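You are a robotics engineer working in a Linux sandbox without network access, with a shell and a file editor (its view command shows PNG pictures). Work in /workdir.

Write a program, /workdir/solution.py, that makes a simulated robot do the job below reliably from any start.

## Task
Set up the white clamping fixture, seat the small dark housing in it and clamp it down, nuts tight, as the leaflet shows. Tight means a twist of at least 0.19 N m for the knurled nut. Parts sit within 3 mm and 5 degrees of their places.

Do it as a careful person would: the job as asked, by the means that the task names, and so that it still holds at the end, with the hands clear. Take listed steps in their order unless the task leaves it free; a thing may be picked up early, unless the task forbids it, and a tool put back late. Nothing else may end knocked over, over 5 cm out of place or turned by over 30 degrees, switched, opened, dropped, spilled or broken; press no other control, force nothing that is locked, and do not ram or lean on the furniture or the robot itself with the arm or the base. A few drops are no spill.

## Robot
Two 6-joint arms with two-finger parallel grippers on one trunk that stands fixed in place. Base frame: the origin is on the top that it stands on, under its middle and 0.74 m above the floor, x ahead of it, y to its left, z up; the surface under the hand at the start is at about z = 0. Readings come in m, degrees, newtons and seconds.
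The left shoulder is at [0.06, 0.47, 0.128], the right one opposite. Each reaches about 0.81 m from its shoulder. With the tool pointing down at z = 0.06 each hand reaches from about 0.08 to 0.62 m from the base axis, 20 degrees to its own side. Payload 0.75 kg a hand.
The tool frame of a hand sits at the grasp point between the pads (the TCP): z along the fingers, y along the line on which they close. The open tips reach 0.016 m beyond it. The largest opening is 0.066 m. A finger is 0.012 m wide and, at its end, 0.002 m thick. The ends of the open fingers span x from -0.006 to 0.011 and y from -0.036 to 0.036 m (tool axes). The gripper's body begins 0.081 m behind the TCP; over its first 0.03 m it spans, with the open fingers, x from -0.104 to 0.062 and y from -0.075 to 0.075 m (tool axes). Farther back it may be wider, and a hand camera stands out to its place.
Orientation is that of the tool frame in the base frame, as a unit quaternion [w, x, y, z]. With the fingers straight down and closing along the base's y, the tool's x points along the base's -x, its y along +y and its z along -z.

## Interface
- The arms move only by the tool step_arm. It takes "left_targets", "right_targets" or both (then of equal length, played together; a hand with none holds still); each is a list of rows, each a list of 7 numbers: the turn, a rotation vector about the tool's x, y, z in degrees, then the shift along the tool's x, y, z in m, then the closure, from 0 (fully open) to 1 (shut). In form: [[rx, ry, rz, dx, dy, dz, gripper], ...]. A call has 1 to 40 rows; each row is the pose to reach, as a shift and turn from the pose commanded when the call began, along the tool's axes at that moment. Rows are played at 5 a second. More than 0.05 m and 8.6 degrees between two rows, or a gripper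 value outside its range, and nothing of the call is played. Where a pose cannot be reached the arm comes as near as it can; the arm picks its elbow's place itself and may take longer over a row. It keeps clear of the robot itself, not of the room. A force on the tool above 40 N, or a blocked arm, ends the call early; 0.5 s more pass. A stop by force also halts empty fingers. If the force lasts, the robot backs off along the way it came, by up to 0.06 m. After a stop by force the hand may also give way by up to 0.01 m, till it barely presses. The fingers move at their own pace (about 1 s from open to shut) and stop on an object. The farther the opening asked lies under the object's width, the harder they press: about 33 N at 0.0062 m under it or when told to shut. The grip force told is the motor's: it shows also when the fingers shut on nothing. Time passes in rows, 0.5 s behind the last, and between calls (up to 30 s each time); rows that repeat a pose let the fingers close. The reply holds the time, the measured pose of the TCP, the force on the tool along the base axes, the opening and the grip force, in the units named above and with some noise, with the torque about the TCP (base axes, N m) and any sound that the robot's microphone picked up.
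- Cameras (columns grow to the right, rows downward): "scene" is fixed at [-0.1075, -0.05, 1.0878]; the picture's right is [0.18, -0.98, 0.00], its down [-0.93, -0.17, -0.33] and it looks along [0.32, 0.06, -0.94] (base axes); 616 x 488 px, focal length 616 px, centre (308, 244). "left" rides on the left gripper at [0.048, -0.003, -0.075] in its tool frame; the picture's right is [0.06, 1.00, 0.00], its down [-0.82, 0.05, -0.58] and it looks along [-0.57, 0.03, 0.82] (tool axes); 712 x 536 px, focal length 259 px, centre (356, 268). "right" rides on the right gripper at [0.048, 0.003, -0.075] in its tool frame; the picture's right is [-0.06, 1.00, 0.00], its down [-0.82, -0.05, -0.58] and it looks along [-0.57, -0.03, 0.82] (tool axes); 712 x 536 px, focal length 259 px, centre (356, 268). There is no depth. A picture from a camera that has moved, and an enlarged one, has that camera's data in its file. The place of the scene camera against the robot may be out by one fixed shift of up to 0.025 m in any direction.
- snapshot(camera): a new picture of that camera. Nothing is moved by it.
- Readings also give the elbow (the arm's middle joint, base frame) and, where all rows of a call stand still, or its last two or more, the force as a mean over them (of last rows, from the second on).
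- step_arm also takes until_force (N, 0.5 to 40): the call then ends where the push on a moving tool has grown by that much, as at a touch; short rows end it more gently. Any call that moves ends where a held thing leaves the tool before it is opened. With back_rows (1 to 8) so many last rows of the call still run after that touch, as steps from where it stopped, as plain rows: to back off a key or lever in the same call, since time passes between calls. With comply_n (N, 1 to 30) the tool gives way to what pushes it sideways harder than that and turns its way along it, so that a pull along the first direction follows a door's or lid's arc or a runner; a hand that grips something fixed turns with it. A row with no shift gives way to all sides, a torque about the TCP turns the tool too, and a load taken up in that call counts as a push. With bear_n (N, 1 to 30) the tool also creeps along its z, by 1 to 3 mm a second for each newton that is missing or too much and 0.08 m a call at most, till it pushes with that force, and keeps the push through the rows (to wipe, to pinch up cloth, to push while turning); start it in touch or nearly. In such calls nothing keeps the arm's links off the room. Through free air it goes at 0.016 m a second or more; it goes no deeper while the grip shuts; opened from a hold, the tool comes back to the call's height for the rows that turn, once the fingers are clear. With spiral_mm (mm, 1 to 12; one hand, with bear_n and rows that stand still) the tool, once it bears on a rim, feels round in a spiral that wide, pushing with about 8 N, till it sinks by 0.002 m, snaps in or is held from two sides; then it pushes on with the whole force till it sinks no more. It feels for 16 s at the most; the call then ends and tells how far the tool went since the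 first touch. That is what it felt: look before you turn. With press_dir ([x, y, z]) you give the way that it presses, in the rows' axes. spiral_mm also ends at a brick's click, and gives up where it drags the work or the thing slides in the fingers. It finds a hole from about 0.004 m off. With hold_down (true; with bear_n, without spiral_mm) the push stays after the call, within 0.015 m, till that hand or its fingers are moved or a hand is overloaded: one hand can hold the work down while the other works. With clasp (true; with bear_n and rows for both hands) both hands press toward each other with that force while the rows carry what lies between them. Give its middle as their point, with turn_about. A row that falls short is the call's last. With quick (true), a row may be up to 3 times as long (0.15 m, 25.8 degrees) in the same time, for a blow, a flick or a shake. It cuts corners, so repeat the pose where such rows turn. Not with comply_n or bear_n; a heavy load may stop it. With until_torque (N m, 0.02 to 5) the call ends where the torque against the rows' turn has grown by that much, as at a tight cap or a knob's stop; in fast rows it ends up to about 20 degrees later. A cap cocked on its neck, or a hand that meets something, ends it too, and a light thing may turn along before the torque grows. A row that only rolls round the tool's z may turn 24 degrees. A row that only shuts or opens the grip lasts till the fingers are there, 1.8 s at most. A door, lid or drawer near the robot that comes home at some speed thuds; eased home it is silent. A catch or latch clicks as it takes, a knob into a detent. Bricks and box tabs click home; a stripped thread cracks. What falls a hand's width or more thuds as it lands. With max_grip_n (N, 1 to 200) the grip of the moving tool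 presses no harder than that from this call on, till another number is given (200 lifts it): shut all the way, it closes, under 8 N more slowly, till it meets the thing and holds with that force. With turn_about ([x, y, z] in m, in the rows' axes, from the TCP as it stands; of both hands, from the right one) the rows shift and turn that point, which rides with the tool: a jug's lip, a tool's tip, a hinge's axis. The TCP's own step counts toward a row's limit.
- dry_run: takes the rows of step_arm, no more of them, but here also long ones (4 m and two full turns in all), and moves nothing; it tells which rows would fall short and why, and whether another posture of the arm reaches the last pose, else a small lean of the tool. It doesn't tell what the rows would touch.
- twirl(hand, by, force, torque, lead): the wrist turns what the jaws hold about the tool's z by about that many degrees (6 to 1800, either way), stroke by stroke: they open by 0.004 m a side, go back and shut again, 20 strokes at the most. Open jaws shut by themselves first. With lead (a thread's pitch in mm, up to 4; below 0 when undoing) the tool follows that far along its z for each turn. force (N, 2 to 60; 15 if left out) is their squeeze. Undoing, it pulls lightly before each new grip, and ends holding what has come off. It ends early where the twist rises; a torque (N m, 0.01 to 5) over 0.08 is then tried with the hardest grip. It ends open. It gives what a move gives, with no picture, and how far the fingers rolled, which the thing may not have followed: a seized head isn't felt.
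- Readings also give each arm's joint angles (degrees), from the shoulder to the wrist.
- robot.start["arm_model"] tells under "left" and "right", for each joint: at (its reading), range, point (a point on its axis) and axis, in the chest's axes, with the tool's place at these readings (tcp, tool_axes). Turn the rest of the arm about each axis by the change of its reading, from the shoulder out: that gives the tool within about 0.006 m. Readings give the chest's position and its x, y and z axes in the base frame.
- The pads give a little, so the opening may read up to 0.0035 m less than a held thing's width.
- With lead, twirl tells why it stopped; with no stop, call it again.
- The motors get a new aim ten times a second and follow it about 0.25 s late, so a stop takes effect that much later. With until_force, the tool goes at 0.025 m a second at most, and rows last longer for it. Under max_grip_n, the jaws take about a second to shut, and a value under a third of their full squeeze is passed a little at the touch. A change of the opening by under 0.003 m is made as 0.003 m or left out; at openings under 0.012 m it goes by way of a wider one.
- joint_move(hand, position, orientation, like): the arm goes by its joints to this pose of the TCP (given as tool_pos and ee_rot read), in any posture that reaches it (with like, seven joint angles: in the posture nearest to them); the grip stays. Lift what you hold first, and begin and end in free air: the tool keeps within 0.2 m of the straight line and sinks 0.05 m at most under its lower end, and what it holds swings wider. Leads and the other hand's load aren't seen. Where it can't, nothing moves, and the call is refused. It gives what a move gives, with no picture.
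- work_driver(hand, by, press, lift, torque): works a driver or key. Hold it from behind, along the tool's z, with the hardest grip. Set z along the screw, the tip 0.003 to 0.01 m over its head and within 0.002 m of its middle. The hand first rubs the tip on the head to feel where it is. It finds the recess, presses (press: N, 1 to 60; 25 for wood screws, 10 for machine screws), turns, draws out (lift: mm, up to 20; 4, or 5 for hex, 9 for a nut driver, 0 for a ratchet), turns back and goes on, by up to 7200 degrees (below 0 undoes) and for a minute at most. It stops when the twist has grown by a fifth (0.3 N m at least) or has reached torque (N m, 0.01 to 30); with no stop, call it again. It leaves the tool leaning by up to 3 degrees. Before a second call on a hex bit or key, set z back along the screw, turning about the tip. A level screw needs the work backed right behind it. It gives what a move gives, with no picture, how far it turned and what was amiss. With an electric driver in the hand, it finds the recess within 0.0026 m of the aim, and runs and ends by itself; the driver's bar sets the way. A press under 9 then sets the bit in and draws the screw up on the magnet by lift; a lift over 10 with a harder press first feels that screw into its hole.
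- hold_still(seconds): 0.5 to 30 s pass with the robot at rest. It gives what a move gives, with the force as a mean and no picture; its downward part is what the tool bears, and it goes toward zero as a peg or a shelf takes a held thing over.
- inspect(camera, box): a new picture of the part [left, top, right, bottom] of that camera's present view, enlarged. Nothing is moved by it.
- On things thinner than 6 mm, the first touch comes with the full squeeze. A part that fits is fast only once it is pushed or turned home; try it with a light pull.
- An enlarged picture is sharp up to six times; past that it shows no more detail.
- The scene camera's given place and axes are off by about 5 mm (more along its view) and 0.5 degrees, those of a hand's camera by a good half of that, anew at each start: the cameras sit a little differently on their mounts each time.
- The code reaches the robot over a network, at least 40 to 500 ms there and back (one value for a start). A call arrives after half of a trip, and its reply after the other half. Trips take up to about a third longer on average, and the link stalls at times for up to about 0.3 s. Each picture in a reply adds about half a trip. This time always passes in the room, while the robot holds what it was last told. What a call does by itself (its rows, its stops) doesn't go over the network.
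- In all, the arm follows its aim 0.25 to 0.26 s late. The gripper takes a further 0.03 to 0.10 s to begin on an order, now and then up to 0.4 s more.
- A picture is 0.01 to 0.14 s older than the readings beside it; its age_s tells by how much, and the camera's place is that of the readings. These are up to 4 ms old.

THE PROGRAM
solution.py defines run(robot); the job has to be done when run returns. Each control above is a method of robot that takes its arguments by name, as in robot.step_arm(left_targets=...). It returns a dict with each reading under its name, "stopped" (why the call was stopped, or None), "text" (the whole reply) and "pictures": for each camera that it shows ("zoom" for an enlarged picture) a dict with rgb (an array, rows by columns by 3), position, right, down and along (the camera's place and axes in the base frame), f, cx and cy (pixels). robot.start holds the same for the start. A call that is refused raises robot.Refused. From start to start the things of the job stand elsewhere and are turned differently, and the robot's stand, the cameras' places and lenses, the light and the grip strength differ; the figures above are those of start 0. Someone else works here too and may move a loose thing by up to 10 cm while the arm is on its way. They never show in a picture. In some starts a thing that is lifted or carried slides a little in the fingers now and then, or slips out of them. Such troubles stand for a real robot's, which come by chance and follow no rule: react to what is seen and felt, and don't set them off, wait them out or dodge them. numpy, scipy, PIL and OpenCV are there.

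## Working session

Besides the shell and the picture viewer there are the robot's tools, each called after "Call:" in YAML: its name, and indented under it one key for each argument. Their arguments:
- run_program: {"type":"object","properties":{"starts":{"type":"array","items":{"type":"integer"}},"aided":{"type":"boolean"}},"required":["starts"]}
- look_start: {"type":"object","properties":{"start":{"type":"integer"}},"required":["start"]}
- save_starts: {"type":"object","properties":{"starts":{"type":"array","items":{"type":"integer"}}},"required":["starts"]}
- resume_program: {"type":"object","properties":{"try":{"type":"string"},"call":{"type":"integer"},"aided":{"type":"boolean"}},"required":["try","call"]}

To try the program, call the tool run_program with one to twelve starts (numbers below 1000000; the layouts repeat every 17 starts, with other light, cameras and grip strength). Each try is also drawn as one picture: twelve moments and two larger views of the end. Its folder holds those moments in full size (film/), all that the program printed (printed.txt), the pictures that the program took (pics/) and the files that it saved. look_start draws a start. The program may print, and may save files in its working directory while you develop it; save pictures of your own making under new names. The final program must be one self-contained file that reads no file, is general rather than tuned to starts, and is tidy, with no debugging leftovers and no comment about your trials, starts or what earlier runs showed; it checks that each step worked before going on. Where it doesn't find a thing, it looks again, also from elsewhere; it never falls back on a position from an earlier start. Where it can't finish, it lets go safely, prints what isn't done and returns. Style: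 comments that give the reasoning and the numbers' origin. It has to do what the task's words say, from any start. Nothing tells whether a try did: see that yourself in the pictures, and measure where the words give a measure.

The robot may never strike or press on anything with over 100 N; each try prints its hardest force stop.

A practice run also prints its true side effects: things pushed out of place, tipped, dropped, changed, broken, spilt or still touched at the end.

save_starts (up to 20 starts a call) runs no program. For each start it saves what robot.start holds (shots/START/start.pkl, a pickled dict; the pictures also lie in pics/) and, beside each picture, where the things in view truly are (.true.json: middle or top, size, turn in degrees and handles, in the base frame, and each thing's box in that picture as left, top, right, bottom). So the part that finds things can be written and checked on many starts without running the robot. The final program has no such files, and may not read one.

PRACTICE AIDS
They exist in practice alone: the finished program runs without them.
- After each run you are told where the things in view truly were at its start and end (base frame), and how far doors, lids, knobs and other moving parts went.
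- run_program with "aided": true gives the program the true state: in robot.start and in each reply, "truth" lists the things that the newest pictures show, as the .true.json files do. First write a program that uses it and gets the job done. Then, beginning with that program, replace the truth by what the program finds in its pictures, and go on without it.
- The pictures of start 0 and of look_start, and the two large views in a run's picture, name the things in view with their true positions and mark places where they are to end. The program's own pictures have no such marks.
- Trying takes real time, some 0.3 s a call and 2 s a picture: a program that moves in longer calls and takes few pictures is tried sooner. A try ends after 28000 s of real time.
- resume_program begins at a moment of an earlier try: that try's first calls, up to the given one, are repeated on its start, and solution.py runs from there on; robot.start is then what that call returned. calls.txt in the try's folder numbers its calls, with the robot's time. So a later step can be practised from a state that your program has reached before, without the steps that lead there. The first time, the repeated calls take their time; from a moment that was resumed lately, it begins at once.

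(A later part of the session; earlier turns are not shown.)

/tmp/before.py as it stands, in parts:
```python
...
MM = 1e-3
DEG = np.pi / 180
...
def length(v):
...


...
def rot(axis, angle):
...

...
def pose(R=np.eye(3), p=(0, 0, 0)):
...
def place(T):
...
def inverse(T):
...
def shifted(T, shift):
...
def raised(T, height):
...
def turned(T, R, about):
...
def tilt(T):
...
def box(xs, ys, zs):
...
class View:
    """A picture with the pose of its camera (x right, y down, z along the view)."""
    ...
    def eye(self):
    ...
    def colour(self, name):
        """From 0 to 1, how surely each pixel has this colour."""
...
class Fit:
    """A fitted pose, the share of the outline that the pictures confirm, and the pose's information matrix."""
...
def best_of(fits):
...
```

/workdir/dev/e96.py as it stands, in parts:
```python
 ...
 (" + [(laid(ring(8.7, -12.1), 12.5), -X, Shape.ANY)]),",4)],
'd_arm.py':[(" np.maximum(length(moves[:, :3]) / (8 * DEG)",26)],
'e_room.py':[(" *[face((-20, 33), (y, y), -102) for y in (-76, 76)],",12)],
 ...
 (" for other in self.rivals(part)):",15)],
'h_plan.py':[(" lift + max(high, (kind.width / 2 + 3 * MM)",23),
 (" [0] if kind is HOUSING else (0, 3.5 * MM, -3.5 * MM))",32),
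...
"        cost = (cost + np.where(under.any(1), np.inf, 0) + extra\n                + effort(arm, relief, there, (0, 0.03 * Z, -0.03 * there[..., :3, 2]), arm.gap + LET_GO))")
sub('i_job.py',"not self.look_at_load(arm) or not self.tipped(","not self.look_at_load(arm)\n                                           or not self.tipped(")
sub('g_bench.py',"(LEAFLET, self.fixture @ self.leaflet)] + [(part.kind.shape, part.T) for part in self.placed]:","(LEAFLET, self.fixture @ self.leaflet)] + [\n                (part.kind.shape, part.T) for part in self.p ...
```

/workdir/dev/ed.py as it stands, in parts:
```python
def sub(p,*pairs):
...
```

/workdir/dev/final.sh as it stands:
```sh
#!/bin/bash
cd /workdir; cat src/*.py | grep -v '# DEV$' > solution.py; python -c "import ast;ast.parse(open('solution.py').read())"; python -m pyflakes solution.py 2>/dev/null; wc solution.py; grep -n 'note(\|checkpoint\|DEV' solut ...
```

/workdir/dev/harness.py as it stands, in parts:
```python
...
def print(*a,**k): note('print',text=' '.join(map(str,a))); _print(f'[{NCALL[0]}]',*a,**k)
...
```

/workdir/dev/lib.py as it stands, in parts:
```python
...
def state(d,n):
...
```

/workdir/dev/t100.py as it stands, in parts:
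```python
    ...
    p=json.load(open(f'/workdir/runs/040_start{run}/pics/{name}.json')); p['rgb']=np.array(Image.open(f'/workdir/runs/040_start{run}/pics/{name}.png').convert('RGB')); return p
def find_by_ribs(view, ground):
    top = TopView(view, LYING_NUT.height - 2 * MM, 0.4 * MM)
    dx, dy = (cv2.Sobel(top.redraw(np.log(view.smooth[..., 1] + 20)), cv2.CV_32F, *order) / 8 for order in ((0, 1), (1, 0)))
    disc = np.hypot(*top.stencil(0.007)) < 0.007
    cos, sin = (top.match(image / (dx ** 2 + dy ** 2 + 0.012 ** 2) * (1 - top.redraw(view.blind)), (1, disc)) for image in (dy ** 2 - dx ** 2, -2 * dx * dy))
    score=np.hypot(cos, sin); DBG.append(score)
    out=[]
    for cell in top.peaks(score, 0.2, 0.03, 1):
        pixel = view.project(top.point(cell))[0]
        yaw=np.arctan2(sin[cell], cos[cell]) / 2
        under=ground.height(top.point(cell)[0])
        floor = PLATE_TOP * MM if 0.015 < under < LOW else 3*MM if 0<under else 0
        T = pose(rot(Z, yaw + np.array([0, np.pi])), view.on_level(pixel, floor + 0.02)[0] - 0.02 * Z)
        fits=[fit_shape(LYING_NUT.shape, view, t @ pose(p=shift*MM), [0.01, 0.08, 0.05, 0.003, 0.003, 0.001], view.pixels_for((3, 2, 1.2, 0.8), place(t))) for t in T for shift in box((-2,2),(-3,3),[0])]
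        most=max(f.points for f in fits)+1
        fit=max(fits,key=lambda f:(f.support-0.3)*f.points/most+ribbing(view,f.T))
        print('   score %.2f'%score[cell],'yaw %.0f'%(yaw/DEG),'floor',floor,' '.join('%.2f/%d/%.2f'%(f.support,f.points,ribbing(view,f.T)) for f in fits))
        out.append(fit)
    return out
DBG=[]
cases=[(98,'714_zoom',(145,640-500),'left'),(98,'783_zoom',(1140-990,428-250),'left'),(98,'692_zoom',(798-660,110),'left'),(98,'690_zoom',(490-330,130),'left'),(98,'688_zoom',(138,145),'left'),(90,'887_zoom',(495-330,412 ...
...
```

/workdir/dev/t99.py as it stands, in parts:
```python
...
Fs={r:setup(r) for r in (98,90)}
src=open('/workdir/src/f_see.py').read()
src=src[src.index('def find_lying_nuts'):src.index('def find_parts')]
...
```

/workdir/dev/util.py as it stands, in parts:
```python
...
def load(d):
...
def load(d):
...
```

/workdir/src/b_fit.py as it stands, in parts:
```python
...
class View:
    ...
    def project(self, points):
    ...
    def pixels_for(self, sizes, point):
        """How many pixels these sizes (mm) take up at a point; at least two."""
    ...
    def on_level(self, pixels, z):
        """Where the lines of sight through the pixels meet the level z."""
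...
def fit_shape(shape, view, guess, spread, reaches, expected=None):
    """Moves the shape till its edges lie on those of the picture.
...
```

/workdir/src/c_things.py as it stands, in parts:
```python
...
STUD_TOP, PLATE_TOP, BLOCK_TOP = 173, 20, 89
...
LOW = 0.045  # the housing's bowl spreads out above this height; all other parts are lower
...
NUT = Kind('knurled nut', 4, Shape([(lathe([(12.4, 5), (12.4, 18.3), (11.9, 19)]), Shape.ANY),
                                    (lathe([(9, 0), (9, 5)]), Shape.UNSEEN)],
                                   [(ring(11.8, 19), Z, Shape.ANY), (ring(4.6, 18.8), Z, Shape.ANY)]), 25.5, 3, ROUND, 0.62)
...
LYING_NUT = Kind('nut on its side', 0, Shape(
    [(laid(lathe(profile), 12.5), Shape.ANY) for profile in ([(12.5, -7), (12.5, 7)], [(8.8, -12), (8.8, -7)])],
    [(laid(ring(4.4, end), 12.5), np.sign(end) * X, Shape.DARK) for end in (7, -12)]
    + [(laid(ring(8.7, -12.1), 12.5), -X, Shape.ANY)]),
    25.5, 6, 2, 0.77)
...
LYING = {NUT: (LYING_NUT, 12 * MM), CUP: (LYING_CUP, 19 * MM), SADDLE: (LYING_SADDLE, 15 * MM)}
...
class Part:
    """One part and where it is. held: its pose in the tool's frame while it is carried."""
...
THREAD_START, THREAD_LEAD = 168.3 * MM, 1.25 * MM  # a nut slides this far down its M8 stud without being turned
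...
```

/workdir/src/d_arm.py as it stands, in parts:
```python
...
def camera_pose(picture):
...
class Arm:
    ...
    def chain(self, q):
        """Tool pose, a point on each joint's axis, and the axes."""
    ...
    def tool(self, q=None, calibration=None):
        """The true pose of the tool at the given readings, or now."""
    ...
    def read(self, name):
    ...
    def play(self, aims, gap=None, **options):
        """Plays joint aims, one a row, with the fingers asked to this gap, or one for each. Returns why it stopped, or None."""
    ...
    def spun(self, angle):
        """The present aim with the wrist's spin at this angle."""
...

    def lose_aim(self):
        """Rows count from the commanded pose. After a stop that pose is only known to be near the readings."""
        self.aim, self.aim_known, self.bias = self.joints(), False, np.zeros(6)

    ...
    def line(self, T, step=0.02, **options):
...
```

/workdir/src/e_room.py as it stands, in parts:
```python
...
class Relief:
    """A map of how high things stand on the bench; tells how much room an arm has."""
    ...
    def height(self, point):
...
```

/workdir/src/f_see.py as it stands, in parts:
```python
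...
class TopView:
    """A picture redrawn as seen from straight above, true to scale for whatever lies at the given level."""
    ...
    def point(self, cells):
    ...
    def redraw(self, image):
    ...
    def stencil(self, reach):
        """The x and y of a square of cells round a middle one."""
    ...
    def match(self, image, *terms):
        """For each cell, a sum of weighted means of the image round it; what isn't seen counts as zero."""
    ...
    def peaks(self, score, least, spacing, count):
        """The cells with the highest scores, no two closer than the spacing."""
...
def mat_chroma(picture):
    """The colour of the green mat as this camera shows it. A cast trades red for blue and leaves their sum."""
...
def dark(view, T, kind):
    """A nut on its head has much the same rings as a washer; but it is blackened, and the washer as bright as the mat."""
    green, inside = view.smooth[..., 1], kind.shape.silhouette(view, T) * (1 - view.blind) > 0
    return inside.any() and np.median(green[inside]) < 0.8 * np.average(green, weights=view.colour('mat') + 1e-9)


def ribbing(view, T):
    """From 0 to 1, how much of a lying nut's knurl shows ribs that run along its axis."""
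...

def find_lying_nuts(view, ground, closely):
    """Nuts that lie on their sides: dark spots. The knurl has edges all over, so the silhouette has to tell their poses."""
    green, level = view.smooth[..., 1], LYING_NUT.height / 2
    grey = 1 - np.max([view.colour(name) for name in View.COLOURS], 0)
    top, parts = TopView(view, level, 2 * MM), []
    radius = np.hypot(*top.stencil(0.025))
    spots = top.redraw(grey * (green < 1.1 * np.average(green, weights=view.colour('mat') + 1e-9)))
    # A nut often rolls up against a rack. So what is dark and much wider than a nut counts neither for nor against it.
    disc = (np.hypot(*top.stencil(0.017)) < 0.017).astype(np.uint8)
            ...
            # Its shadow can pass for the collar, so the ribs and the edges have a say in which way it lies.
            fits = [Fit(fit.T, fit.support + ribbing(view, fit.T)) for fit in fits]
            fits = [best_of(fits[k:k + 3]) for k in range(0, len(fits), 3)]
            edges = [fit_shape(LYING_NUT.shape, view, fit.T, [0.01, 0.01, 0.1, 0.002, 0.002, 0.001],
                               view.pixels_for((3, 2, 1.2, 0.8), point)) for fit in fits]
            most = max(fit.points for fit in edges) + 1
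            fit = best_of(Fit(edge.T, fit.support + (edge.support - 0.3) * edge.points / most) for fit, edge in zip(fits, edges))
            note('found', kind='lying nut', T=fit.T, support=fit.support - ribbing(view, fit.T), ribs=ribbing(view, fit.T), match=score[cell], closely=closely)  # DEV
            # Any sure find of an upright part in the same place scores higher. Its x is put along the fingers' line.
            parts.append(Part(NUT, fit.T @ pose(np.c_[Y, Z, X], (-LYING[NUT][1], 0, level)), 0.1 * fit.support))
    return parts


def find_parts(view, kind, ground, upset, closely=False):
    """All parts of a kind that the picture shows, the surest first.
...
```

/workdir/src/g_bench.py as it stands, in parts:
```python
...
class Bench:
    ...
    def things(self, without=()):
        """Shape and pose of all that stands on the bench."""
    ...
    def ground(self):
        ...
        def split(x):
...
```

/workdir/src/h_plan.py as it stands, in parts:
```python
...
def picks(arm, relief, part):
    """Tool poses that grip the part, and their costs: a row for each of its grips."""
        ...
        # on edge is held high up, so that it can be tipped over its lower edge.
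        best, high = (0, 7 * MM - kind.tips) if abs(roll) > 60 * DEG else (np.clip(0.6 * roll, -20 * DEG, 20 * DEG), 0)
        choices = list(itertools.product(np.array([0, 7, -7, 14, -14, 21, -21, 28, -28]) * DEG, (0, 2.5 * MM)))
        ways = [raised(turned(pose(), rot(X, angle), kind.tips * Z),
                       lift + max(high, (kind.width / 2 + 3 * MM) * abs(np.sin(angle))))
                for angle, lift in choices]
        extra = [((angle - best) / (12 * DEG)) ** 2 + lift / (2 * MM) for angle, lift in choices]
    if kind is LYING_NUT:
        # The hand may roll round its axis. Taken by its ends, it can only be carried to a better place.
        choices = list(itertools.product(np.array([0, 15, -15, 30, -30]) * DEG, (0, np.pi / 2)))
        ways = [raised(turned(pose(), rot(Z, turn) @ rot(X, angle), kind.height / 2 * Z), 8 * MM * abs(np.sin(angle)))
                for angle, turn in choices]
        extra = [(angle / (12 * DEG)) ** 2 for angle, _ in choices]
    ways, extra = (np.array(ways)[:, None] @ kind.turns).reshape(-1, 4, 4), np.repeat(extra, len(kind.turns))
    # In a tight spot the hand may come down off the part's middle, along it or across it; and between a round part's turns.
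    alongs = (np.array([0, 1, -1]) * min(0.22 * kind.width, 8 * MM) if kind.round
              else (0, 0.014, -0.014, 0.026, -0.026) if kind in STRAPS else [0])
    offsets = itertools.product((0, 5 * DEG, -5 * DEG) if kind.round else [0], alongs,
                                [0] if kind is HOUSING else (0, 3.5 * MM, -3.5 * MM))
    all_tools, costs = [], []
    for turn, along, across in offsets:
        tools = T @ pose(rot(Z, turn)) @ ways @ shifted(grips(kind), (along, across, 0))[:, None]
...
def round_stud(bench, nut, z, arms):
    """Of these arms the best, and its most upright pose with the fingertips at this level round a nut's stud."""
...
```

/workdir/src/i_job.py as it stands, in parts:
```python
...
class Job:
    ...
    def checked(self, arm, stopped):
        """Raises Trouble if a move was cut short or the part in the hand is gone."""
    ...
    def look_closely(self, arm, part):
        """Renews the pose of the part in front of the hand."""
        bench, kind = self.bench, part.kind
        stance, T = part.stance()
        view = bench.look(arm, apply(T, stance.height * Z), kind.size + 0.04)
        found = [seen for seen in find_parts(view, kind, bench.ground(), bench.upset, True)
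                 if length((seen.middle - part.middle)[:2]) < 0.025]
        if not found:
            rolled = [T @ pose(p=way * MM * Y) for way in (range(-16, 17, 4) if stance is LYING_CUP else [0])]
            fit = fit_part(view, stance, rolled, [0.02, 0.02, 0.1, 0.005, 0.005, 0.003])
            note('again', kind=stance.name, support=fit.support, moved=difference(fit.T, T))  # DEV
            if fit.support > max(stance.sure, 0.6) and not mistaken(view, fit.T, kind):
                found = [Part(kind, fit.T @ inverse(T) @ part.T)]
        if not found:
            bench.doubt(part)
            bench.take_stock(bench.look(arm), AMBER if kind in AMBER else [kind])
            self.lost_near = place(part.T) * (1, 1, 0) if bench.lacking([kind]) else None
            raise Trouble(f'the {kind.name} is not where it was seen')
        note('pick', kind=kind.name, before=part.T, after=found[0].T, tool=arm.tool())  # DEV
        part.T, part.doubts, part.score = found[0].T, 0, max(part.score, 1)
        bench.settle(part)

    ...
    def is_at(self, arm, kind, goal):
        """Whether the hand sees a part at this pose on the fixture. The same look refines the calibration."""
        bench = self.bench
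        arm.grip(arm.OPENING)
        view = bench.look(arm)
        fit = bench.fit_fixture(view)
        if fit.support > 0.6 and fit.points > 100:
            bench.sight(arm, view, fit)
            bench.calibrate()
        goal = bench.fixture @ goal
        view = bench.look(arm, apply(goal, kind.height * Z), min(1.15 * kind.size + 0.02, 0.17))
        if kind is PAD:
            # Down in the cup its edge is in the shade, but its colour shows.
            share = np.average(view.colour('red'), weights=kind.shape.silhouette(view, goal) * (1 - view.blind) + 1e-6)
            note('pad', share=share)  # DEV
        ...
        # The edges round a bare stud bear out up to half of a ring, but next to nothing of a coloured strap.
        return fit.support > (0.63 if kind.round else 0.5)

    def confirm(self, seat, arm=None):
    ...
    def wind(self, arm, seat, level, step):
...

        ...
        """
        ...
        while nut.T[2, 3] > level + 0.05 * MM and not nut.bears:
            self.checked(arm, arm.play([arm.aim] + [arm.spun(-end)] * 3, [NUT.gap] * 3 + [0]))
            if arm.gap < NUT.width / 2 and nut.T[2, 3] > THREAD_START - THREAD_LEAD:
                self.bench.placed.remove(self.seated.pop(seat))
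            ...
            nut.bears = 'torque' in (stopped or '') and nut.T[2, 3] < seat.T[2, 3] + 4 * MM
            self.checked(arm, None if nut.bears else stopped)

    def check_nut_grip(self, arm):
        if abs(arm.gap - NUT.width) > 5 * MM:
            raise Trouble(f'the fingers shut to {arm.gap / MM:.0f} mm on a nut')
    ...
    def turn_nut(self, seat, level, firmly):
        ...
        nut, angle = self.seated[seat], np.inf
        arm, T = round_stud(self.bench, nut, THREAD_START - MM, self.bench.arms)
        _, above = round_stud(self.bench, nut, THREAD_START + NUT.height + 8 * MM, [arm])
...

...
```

View /tmp/a.png

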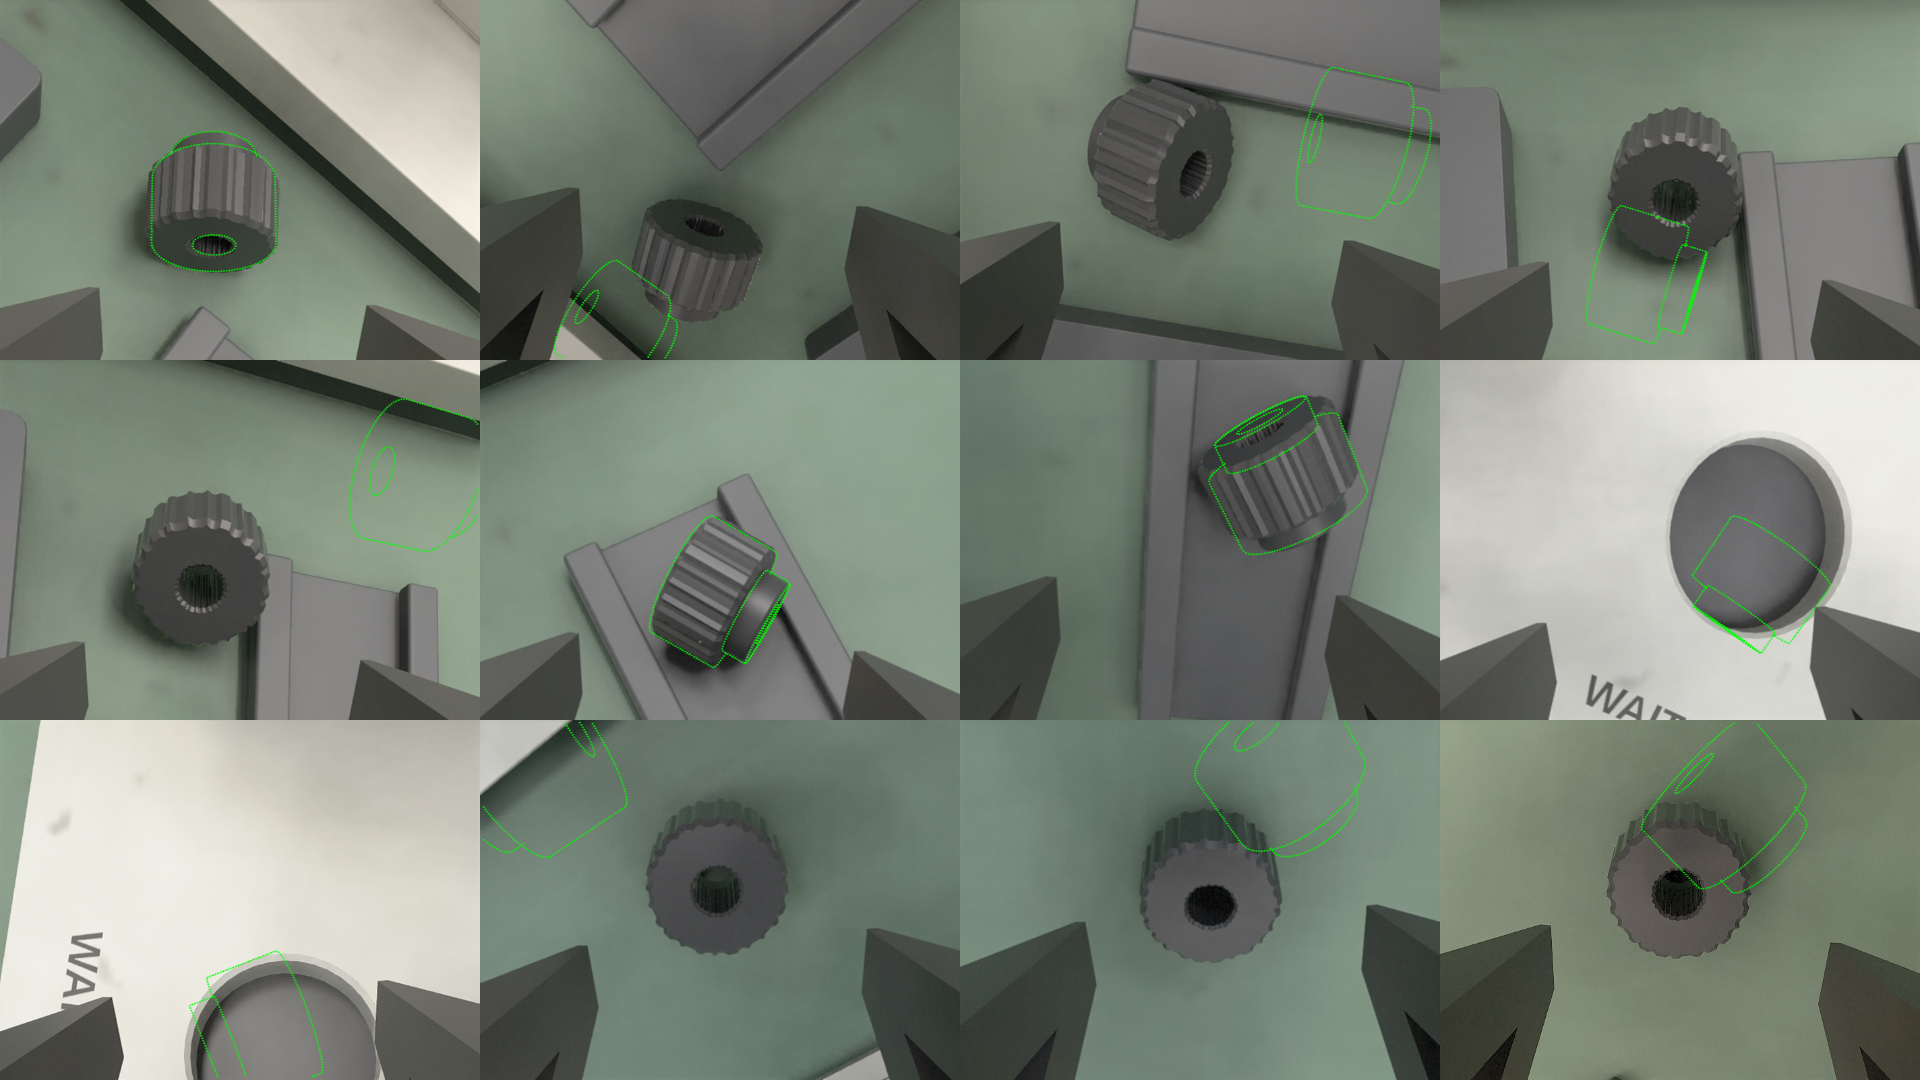

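```bash
cd /workdir/dev; python - <<'E'
s=open('t100.py').read()
a=s.index('def find_by_ribs'); b=s.index('DBG=[]')
new='''def find_by_ribs(view, ground):
    top, parts = TopView(view, LYING_NUT.height - 2 * MM, 0.4 * MM), []
    dx, dy = (cv2.Sobel(top.redraw(np.log(view.smooth[..., 1] + 20)), cv2.CV_32F, *order) / 8 for order in ((0, 1), (1, 0)))
    dx, dy = np.array([dx, dy]) * (1 - top.redraw(view.blind)) / np.sqrt(dx ** 2 + dy ** 2 + 0.012 ** 2)
    disc = np.hypot(*top.stencil(0.007)) < 0.007
    x, y, xx, yy, xy = (top.match(image, (1, disc)) for image in (dx, dy, dx * dx, dy * dy, dx * dy))
    cos, sin = yy - y * y - xx + x * x, 2 * (x * y - xy)
    for cell in top.peaks(np.hypot(cos, sin), 0.35, 0.015, 3):
        floor = ground.height(top.point(cell)[0])
        floor = PLATE_TOP * MM if 0.015 < floor < LOW else 3 * MM * (floor > 0)
        middle = view.on_level(view.project(top.point(cell))[0], floor + 0.02)[0] - 0.0075 * Z
        guesses = [pose(rot(Z, np.arctan2(sin[cell], cos[cell]) / 2 + turn) @ rot(Y, lean * DEG), middle) @ pose(p=shift * MM)
                   for turn in (0, np.pi) for lean in (0, 18, -18) for shift in box([0], (-3, 3), [-12.5])]
        fits = [fit_shape(LYING_NUT.shape, view, T, [0.01, 0.1, 0.05, 0.003, 0.003, 0.001],
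                          view.pixels_for((4, 3, 2, 1.2, 0.8), middle)) for T in guesses]
        fit = max(fits, key=lambda fit: (fit.support - 0.3) * fit.points)
        print('   score %.2f'%np.hypot(cos,sin)[cell],'floor',floor,'best %.2f/%d/%.2f'%(fit.support,fit.points,ribbing(view,fit.T)),' '.join('%.2f/%d'%(f.support,f.points) for f in fits))
        if fit.support>0.45: parts.append(fit)
    return parts
'''
open('t100.py','w').write(s[:a]+new+s[b:])
E
timeout 100 python t100.py; sed -n '/^def fit_shape/,/^def [a-z]/p' ../src/b_fit.py | head -50
```

```text
98 714_zoom (712, 536)
   score 0.74 floor 0.0 best 0.69/236/0.24 0.48/328 0.40/325 0.40/353 0.39/401 0.47/327 0.42/322 0.57/228 0.57/232 0.36/216 0.69/236 0.56/227 0.55/221
   score 0.54 floor 0.0 best 0.22/219/0.13 0.13/285 0.09/215 0.10/297 0.08/313 0.14/222 0.11/214 0.15/216 0.21/223 0.16/303 0.13/192 0.22/219 0.17/225
   score 0.53 floor 0.0 best 0.32/221/0.10 0.18/298 0.21/196 0.19/298 0.20/296 0.20/227 0.30/217 0.32/221 0.22/229 0.21/199 0.10/305 0.29/227 0.24/230
   1.1s [array([0.371, 0.194, 0.004])]
98 783_zoom (712, 536)
   score 0.70 floor 0.0 best 0.53/214/0.14 0.40/297 0.41/293 0.32/323 0.28/350 0.34/281 0.40/291 0.53/212 0.26/217 0.28/204 0.24/181 0.53/214 0.51/214
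   score 0.69 floor 0.0 best 0.21/164/0.07 0.20/235 0.15/260 0.22/244 0.15/259 0.13/173 0.19/172 0.20/193 0.16/161 0.21/190 0.12/157 0.18/208 0.21/164
   score 0.54 floor 0.0 best 0.16/96/0.17 0.06/200 0.06/156 0.06/320 0.05/283 0.04/234 0.04/163 0.16/96 0.00/148 0.16/120 0.00/229 0.04/148 0.01/175
   0.8s [array([ 0.378,  0.195, -0.002])]
98 692_zoom (712, 536)
   score 0.53 floor 0.0 best 0.19/208/0.17 0.03/192 0.16/219 0.05/175 0.12/243 0.04/192 0.19/208 0.06/339 0.05/315 0.08/347 0.10/315 0.06/253 0.05/192
   score 0.52 floor 0.0 best 0.21/254/0.12 0.07/226 0.17/251 0.06/311 0.10/335 0.09/236 0.20/256 0.07/336 0.03/321 0.12/373 0.09/316 0.21/254 0.05/241
   score 0.50 floor 0.0 best 0.37/241/0.16 0.28/210 0.28/217 0.14/329 0.25/310 0.16/234 0.37/241 0.30/331 0.33/245 0.33/323 0.31/323 0.29/255 0.33/244
   0.9s []
98 690_zoom (712, 536)
   score 0.52 floor 0.0 best 0.29/186/0.14 0.18/209 0.17/167 0.10/192 0.14/223 0.29/186 0.14/155 0.15/177 0.10/130 0.10/218 0.17/240 0.16/186 0.22/95
   score 0.45 floor 0.0 best 0.23/109/0.26 0.17/192 0.10/126 0.16/164 0.13/91 0.23/179 0.23/109 0.06/165 0.23/275 0.13/159 0.20/266 0.13/254 0.27/302
   score 0.39 floor 0.0 best 0.24/223/0.10 0.24/223 0.08/222 0.18/219 0.11/218 0.21/224 0.10/223 0.12/309 0.13/308 0.16/344 0.16/350 0.09/280 0.14/279
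   0.7s []
98 688_zoom (712, 536)
   score 0.53 floor 0.0 best 0.25/213/0.11 0.21/214 0.14/209 0.20/209 0.15/181 0.25/213 0.17/214 0.15/257 0.15/285 0.13/292 0.14/287 0.15/270 0.15/272
   score 0.53 floor 0.0 best 0.35/128/0.09 0.26/133 0.15/130 0.18/144 0.18/144 0.35/119 0.14/142 0.10/134 0.35/91 0.15/115 0.26/116 0.05/121 0.35/128
   score 0.49 floor 0.02 best 0.13/261/0.17 0.03/213 0.12/257 0.06/207 0.12/257 0.04/219 0.13/261 0.05/374 0.02/287 0.06/392 0.02/300 0.09/349 0.04/311
   0.8s []
90 887_zoom (712, 536)
   score 0.74 floor 0.003 best 0.73/310/0.32 0.73/310 0.45/216 0.70/308 0.22/365 0.40/235 0.38/213 0.41/247 0.47/237 0.17/345 0.44/221 0.25/255 0.37/253
   score 0.52 floor 0.003 best 0.27/135/0.18 0.23/172 0.28/245 0.26/198 0.16/242 0.15/171 0.23/230 0.25/201 0.27/135 0.14/321 0.17/222 0.18/208 0.19/174
   score 0.47 floor 0.003 best 0.57/210/0.33 0.26/316 0.57/210 0.23/314 0.31/339 0.32/247 0.53/207 0.47/211 0.23/245 0.47/247 0.22/209 0.29/239 0.15/239
   0.9s [array([ 0.341,  0.084, -0.004]), array([0.341, 0.08 , 0.001])]
90 889_zoom (712, 536)
   score 0.82 floor 0.003 best 0.63/334/0.28 0.29/248 0.30/256 0.59/264 0.18/340 0.48/260 0.33/254 0.43/352 0.63/334 0.27/386 0.44/358 0.46/259 0.46/337
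   score 0.55 floor 0.003 best 0.22/300/0.12 0.07/234 0.16/232 0.09/221 0.09/227 0.08/230 0.16/224 0.09/328 0.12/332 0.11/368 0.11/375 0.22/300 0.10/298
   score 0.50 floor 0.003 best 0.15/315/0.14 0.05/355 0.12/346 0.08/396 0.16/389 0.03/322 0.15/315 0.08/246 0.06/248 0.06/242 0.04/245 0.07/248 0.08/249
   0.9s [array([ 0.334,  0.088, -0.001])]
90 911_zoom (712, 536)
   score 0.70 floor 0.02 best 0.33/286/0.12 0.09/277 0.32/283 0.10/309 0.31/284 0.07/214 0.33/286 0.19/228 0.17/217 0.27/290 0.19/197 0.21/225 0.21/219
   score 0.60 floor 0.02 best 0.30/315/0.04 0.18/227 0.18/230 0.18/305 0.20/301 0.18/231 0.22/233 0.16/312 0.18/296 0.20/321 0.30/315 0.19/236 0.13/230
   score 0.43 floor 0.02 best 0.32/314/0.06 0.20/240 0.15/240 0.05/215 0.21/202 0.18/240 0.14/255 0.32/314 0.27/309 0.28/344 0.06/362 0.17/239 0.06/239
   0.9s []
98 810_zoom (712, 536)
   score 0.67 floor 0.02 best 0.40/270/0.05 0.41/240 0.08/213 0.40/270 0.21/290 0.33/183 0.11/239 0.05/241 0.21/203 0.24/297 0.29/292 0.25/198 0.30/192
   score 0.60 floor 0.02 best 0.32/172/0.08 0.31/206 0.23/209 0.29/300 0.27/315 0.30/207 0.25/209 0.19/295 0.31/170 0.27/316 0.32/172 0.19/229 0.26/182
   score 0.54 floor 0.02 best 0.36/261/0.06 0.22/140 0.14/135 0.29/140 0.16/156 0.18/176 0.19/144 0.14/198 0.25/144 0.14/253 0.36/261 0.14/164 0.29/155
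   0.8s []
90 842_zoom (712, 536)
   score 0.44 floor 0.02 best 0.15/96/0.21 0.08/292 0.02/114 0.05/270 0.06/141 0.07/281 0.02/123 0.15/96 0.08/352 0.17/123 0.08/391 0.02/127 0.10/259
   score 0.41 floor 0.0 best 0.37/175/0.10 0.26/129 0.15/211 0.09/193 0.15/268 0.06/138 0.04/154 0.32/262 0.37/175 0.13/272 0.20/200 0.20/204 0.10/149
   0.7s []
90 610_zoom (712, 536)
   0.1s []
89 605_zoom (712, 536)
   0.0s []
def fit_shape(shape, view, guess, spread, reaches, expected=None):
    """Moves the shape till its edges lie on those of the picture.

    spread: how far turn (rad) and shift (m) may differ from the expected pose, axis by axis, or a covariance.
    reaches: how many pixels to search to either side, round by round.
    By the light, a chamfer shows as part of a thing or of its surroundings. So each closed line may also swell
    or shrink by some 0.3 mm, which would otherwise be taken for a change of distance.
    """
    T = guess
    expected = guess if expected is None else expected
    spread = np.asarray(spread, float)
    swell = np.zeros(len(shape.solids) + len(shape.rims))
    stiffness = np.eye(6 + len(swell)) / (0.1 * MM) ** 2
    stiffness[:6, :6] = np.linalg.inv(spread) if spread.ndim == 2 else np.diag(spread ** -2.0)
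    for reach in reaches:
        points, pixels, normals, contrasts, lines = shape.edge_points(view, T, 4)
        if len(points) < 10:
            return Fit(T)
        points = apply(T, points)
        local = (points - view.eye) @ view.T[:3, :3]
        scale = view.f / local[:, 2:]
        pull = np.c_[normals, -(normals * local[:, :2]).sum(1) / local[:, 2]] * scale @ view.T[:3, :3].T
        J = np.c_[np.cross(points - T[:3, 3], pull), pull, np.eye(len(swell))[lines] * scale]
        offsets, quality = view.find_edges(pixels + normals * scale * swell[lines, None], normals, contrasts, shape.colour, reach)
        back, change = np.r_[difference(expected, T), -swell], np.zeros(J.shape[1])
        for k in range(7):
            weight = quality ** 2 / (1 + ((offsets - J @ change) / max(reach * 0.7 ** k, reach / 4, 0.6)) ** 2) ** 2
            # Neighbouring points share their errors, so each counts as a measurement good to about a pixel.
            information = J.T @ (J * weight[:, None])
            change = np.linalg.solve(information + stiffness, J.T @ (weight * offsets) + stiffness @ back)
        T, swell = nudged(T, change[:6]), np.clip(swell + change[6:], -0.5 * MM, 0.5 * MM)
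    confirmed = (quality > 0.3) & (np.abs(offsets - J @ change) < max(1.0, reach / 2))
    shared = information[:6, 6:] @ np.linalg.solve((information + stiffness)[6:, 6:], information[6:, :6])
    return Fit(T, confirmed.mean(), len(offsets), information[:6, :6] - shared)
```

View /tmp/a.png

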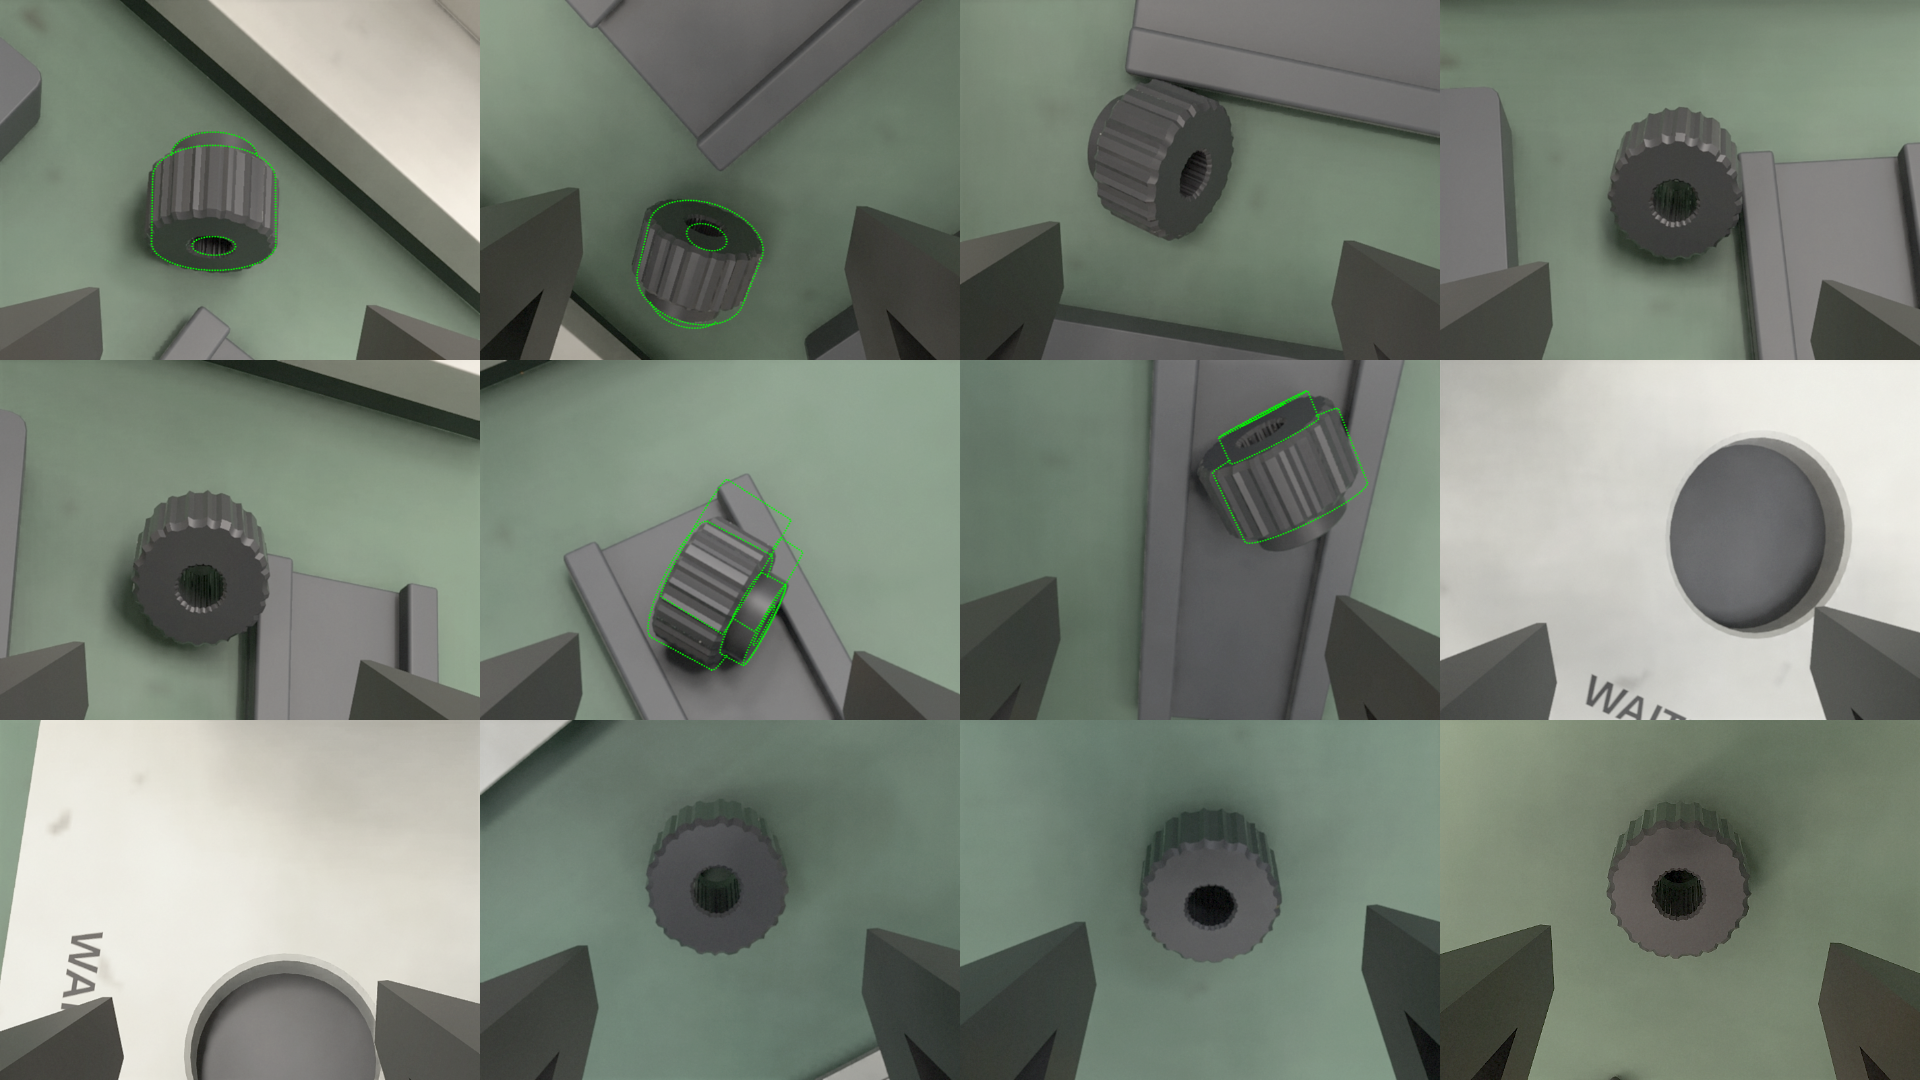

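```bash
cd /workdir/dev; cat > e90.py <<'E'
from ed import *
sub('f_see.py','''def find_lying_nuts(view, ground, closely):''','''def lying_nut(fit):
    """The part for a fit of a nut on its side. Any sure find of an upright part in the same place scores higher."""
    return Part(NUT, fit.T @ pose(np.c_[Y, Z, X], (-LYING[NUT][1], 0, LYING_NUT.height / 2)), 0.1 * fit.support)


def find_lying_nuts(view, ground, closely):''')
sub('f_see.py','''            # Any sure find of an upright part in the same place scores higher. Its x is put along the fingers' line.
            parts.append(Part(NUT, fit.T @ pose(np.c_[Y, Z, X], (-LYING[NUT][1], 0, level)), 0.1 * fit.support))
    return parts
''','''            parts.append(lying_nut(fit))
    return parts


def find_by_ribs(view, ground):
    """From close by, a lying nut shows by its ribs, even on or beside a rack that is as dark as it is."""
    top, best = TopView(view, LYING_NUT.height - 2 * MM, 0.4 * MM), Fit(pose())
    dx, dy = (cv2.Sobel(top.redraw(np.log(view.smooth[..., 1] + 20)), cv2.CV_32F, *order) / 8 for order in ((0, 1), (1, 0)))
    dx, dy = np.array([dx, dy]) * (1 - top.redraw(view.blind)) / np.sqrt(dx ** 2 + dy ** 2 + 0.012 ** 2)
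    # Across the ribs the slopes go to and fro. Their mean is taken off, so that a lone edge counts for little.
    disc = np.hypot(*top.stencil(0.007)) < 0.007
    x, y, xx, yy, xy = (top.match(image, (1, disc)) for image in (dx, dy, dx * dx, dy * dy, dx * dy))
    cos, sin = yy - y * y - xx + x * x, 2 * (x * y - xy)  # of twice the ribs' heading
    for cell in top.peaks(np.hypot(cos, sin), 0.45, 0.015, 3):
        floor = ground.height(top.point(cell)[0])
        floor = PLATE_TOP * MM if 0.015 < floor < LOW else 3 * MM * (floor > 0)  # a rack's trough
        middle = view.on_level(view.project(top.point(cell))[0], floor + 0.02)[0] - 0.0075 * Z
        guesses = [pose(rot(Z, np.arctan2(sin[cell], cos[cell]) / 2 + turn) @ rot(Y, lean * DEG), middle) @ pose(p=shift * MM)
                   for turn in (0, np.pi) for lean in (0, 18, -18) for shift in box([0], (-3, 3), [-12.5])]
        best = best_of([best] + [fit_shape(LYING_NUT.shape, view, T, [0.01, 0.1, 0.05, 0.003, 0.003, 0.001],
                                           view.pixels_for((4, 3, 2, 1.2, 0.8), middle)) for T in guesses])
    return [lying_nut(best)] if best.support > 0.5 else []  # other edges bear out up to 0.4 of it
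''')
sub('i_job.py','''        found = [seen for seen in find_parts(view, kind, bench.ground(), bench.upset, True)
                 if length((seen.middle - part.middle)[:2]) < 0.025]
''','''        finds = find_parts(view, kind, bench.ground(), bench.upset, True)
        found = [seen for seen in finds if length((seen.middle - part.middle)[:2]) < 0.025]
        if not found and kind is NUT and bench.upset:
            # From afar, a nut that has rolled up to a rack is placed less well.
            found = [seen for seen in find_by_ribs(view, bench.ground()) + finds
                     if length((seen.middle - part.middle)[:2]) < 0.045]
''')
sub('i_job.py','''        return fit.support > (0.63 if kind.round else 0.5)
''','''        return fit.support > (0.63 if kind.round else 0.5) and (kind is not NUT or dark(view, fit.T, kind))
''')
sub('f_see.py','''    """A nut on its head has much the same rings as a washer; but it is blackened, and the washer as bright as the mat."""''',
 '''    """A nut has much the same rings as a washer; but it is blackened, and the washer is as bright as the mat."""''')
sub('i_job.py','''            self.checked(arm, arm.play([arm.aim] + [arm.spun(-end)] * 3, [NUT.gap] * 3 + [0]))
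''','''            # Far out the arm sways up and down by some 5 mm, as far as a loose nut reaches down its stud.
            # So for the first stroke the hand bears down from the moment that the fingers shut.
            back, loose = arm.spun(-end), nut.T[2, 3] > THREAD_START - THREAD_LEAD / 2
            shut = [arm.sunk(back, 8 * MM)] * 4 if loose else [back]
            self.checked(arm, arm.play([arm.aim, back, back] + shut, [NUT.gap] * 3 + [0] * len(shut)))
''')
sub('i_job.py','''            self.checked(arm, None if nut.bears else stopped)
''','''            self.checked(arm, None if nut.bears else stopped)
            if loose:
                self.checked(arm, arm.play([arm.aim, arm.sunk(arm.aim, -5 * MM)], NUT.gap))
''')
sub('i_job.py','''round_stud(self.bench, nut, THREAD_START - MM, self.bench.arms)''','''round_stud(self.bench, nut, THREAD_START + (-1 if firmly else 2) * MM, self.bench.arms)''')
sub('i_job.py','tries=8','tries=10')
sub('d_arm.py','''    def lose_aim(self):''','''    def sunk(self, aim, depth):
        """This aim, with the shoulder alone taking the tool lower by this much."""
        return aim + np.eye(6)[1] * depth / length((place(self.tool()) - self.shoulder)[:2])

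    def lose_aim(self):''')
sub('h_plan.py','''        # The hand may roll round its axis. Taken by its ends, it can only be carried to a better place.
        choices = list(itertools.product(np.array([0, 15, -15, 30, -30]) * DEG, (0, np.pi / 2)))
        ways = [raised(turned(pose(), rot(Z, turn) @ rot(X, angle), kind.height / 2 * Z), 8 * MM * abs(np.sin(angle)))
                for angle, turn in choices]
        extra = [(angle / (12 * DEG)) ** 2 for angle, _ in choices]
''','''        # The hand may roll round its axis, or stay higher on a rack. Taken by its ends, it can only be carried elsewhere.
        choices = list(itertools.product(np.array([0, 15, -15, 30, -30]) * DEG, (0, np.pi / 2), (0, 4.5 * MM)))
        ways = [raised(turned(pose(), rot(Z, turn) @ rot(X, angle), kind.height / 2 * Z), lift + 8 * MM * abs(np.sin(angle)))
                for angle, turn, lift in choices]
        extra = [(angle / (12 * DEG)) ** 2 + lift / (1.5 * MM) for angle, _, lift in choices]
''')
E
python e90.py && cd .. && dev/final.sh && python dev/lint.py; cd dev; sed -n '/^def best_of/,/^$/p' ../src/*.py; cat > t101.py <<'E'
from lib import *
from PIL import Image
import os
def pic(run,name):
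    p=json.load(open(f'/workdir/runs/040_start{run}/pics/{name}.json')); p['rgb']=np.array(Image.open(f'/workdir/runs/040_start{run}/pics/{name}.png').convert('RGB')); return p
cases=[(98,'714_zoom',(145,640-500),'left'),(98,'783_zoom',(1140-990,428-250),'left'),(90,'887_zoom',(495-330,412-250),'left'),(90,'889_zoom',(880-660,328-250),'left'),(90,'911_zoom',None,'right'),(98,'810_zoom',None,'right'),(90,'842_zoom',None,'right')]
Fs={98:pose(p=(0.37,0.039,0)),90:pose(p=(0.37,-0.111,0))}
st=sorted(glob.glob('/workdir/runs/039_start83/state_*.pz'),key=lambda f:int(f.split('_')[-1][:-3]))
job=state('039_start83',int(st[-3].split('_')[-1][:-3])); B=job.bench; F0=B.fixture; P0=[p.T for p in B.placed]; B.loose=[]
for arm in B.arms:
    a=arm.sunk(arm.aim,8*MM); print(arm.side,(place(arm.chain(a)[0])-place(arm.chain(arm.aim)[0]))*1000)
for run,name,px,side in cases:
    p=pic(run,name); F=Fs[run]; T=camera_pose(p); mat=mat_chroma(pic(run,f'000_{side}'))
    v=View(p,T,mat)
    if px:
        px=np.array(px)*v.size/np.array([330,250])
        true={98:(0.377,0.193,0.012),90:(0.342,0.086,0.015)}[run]
        at=v.on_level(px[None],true[2])[0]
        v=View(p,shifted(T,np.array(true)-at),mat)
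    B.fixture=F
    for q,T0 in zip(B.placed,P0): q.T=F@inverse(F0)@T0
    ps=find_by_ribs(v,B.ground()); print(run,name,[(q.middle,q.score,tilt(q.T)/DEG) for q in ps])
    for q in ps:
        t=time.time(); print('    pick costs',[picks(arm,Relief(B.things()),q)[1].min() for arm in B.arms],'%.1fs'%(time.time()-t))
for run in range(87,99):
    names=sorted((int(os.path.basename(f).split('_')[0]),os.path.basename(f)[:-4]) for f in glob.glob(f'/workdir/runs/040_start{run}/pics/*.png'))
    out=[]
    for (n0,a),(n1,b) in zip(names,names[1:]):
        if n1==n0+1 and 'zoom' in b and ('left' in a or 'right' in a) and n0>0:
            v=View(pic(run,b),pose(),mat_chroma(pic(run,'000_'+a.split('_')[1])))
            c=np.array(v.size)/2; g=v.smooth[...,1]; yy,xx=np.indices(g.shape); ins=(np.hypot(xx-c[0],yy-c[1])<0.17*v.size[0])
            out.append(f"{np.median(g[ins])/np.average(g,weights=v.colour('mat')+1e-9):.2f}")
    print(run,' '.join(out[9:]))
E
timeout 150 python t101.py
```

```text
  2265  16410 123816 solution.py
def best_of(fits):
    return max(fits, key=lambda fit: fit.support)

left [ 5.149  1.12  -8.33 ]
right [ 1.137  1.083 -8.032]
98 714_zoom [(array([0.376, 0.195, 0.016]), np.float64(0.06949152542372881), np.float64(92.40232059699514))]
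    pick costs [np.float64(9.08895381854839), np.float64(inf)] 0.7s
98 783_zoom [(array([0.38 , 0.19 , 0.009]), np.float64(0.05327102803738318), np.float64(76.05689294319298))]
    pick costs [np.float64(6.627934005698952), np.float64(inf)] 0.5s
90 887_zoom [(array([0.341, 0.086, 0.009]), np.float64(0.07258064516129033), np.float64(93.26705934551786))]
    pick costs [np.float64(21.12727006420299), np.float64(19.114645328414568)] 0.7s
90 889_zoom [(array([0.341, 0.086, 0.01 ]), np.float64(0.06287425149700598), np.float64(76.26367470303845))]
    pick costs [np.float64(9.304201022261164), np.float64(15.52861187067287)] 0.6s
90 911_zoom []
98 810_zoom []
90 842_zoom []
87 1.72 0.89 0.98 2.23 0.62 0.36 0.42 0.52
88 0.65 0.87 0.87 1.45 0.49 0.56 0.44 0.41
89 0.97 0.96 0.80 1.75 0.42 1.31 0.99 0.43 0.42 0.40 0.30
90 1.61 2.53 0.94 1.07 0.42 1.48 1.48 1.48 1.48 1.48 1.48 1.48 1.28 0.38 0.61 0.38 1.03
91 1.05 1.11 0.93 3.51 0.42 0.63 0.40 0.44
92 1.05 0.67 1.88 1.44 0.50 0.41 0.40 0.37
93 0.91 1.09 4.88 1.99 0.50 0.40 0.38 0.48
94 1.57 1.50 0.90 1.12 0.52 0.35 0.47 0.45
95 0.86 1.96 1.07 0.69 0.93 0.41 0.81 0.44
96 1.22 1.33 2.08 0.87 0.37 0.58 0.39 0.49
97 1.04 0.88 0.95 2.25 0.55 0.39 0.36 0.33
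98 2.30 1.51 1.51 2.49 0.57 0.63 0.38 1.43
```

```bash
cd /workdir/dev; cat > t102.py <<'E'
from lib import *
from PIL import Image
import os
def pic(run,name):
    p=json.load(open(f'/workdir/runs/040_start{run}/pics/{name}.json')); p['rgb']=np.array(Image.open(f'/workdir/runs/040_start{run}/pics/{name}.png').convert('RGB')); return p
ims=[]
for run in range(87,99):
    names=sorted((int(os.path.basename(f).split('_')[0]),os.path.basename(f)[:-4]) for f in glob.glob(f'/workdir/runs/040_start{run}/pics/*.png'))
    out=[]
    prs=[(a,b) for (n0,a),(n1,b) in zip(names,names[1:]) if n1==n0+1 and 'zoom' in b and ('left' in a or 'right' in a) and n0>0][13:]
    for a,b in prs:
        v=View(pic(run,b),pose(),mat_chroma(pic(run,'000_'+a.split('_')[1])))
        c=np.array(v.size)/2; g=v.smooth[...,1]; yy,xx=np.indices(g.shape); r=np.hypot(xx-c[0],yy-c[1])/v.size[0]
        ref=np.average(g,weights=v.colour('mat')+1e-9)
        out.append(f"{np.median(g[r<0.17])/ref:.2f}/{np.median(g[r<0.045])/ref:.2f}/{np.median(g[r<0.045])/np.median(g[(r>0.09)&(r<0.14)]):.2f}")
        if run==95: ims.append(cv2.resize(v.rgb,(480,360)))
    print(run,' '.join(out))
cv2.imwrite('/tmp/a.png',np.hstack(ims)[...,::-1])
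E
timeout 100 python t102.py
```

```text
87 0.62/0.06/0.09 0.36/0.01/0.04 0.42/0.05/0.12 0.52/0.12/0.23
88 0.49/0.02/0.05 0.56/0.02/0.04 0.44/0.10/0.21 0.41/0.02/0.06
89 0.42/0.05/0.12 1.31/1.73/1.38 0.99/0.99/1.04 0.43/0.06/0.13 0.42/0.07/0.16 0.40/0.06/0.16 0.30/0.01/0.03
90 0.42/0.07/0.16 1.48/1.71/1.17 1.48/1.66/1.15 1.48/1.70/1.17 1.48/1.72/1.18 1.48/1.67/1.15 1.48/1.71/1.18 1.48/1.66/1.13 1.28/1.16/0.88 0.38/0.06/0.16 0.61/0.05/0.09 0.38/0.08/0.20 1.03/2.03/2.00
91 0.42/0.06/0.14 0.63/0.02/0.04 0.40/0.07/0.18 0.44/0.01/0.03
92 0.50/0.02/0.04 0.41/0.03/0.06 0.40/0.08/0.20 0.37/0.02/0.04
93 0.50/0.03/0.07 0.40/0.01/0.03 0.38/0.09/0.23 0.48/0.08/0.16
94 0.52/0.11/0.21 0.35/0.07/0.20 0.47/0.11/0.21 0.45/0.01/0.02
95 0.93/0.04/0.04 0.41/0.07/0.16 0.81/0.04/0.04 0.44/0.06/0.13
96 0.37/0.02/0.06 0.58/0.02/0.03 0.39/0.11/0.27 0.49/0.01/0.02
97 0.55/0.03/0.05 0.39/0.04/0.11 0.36/0.03/0.08 0.33/0.01/0.04
98 0.57/0.01/0.02 0.63/0.32/0.48 0.38/0.06/0.15 1.43/1.18/0.80
```

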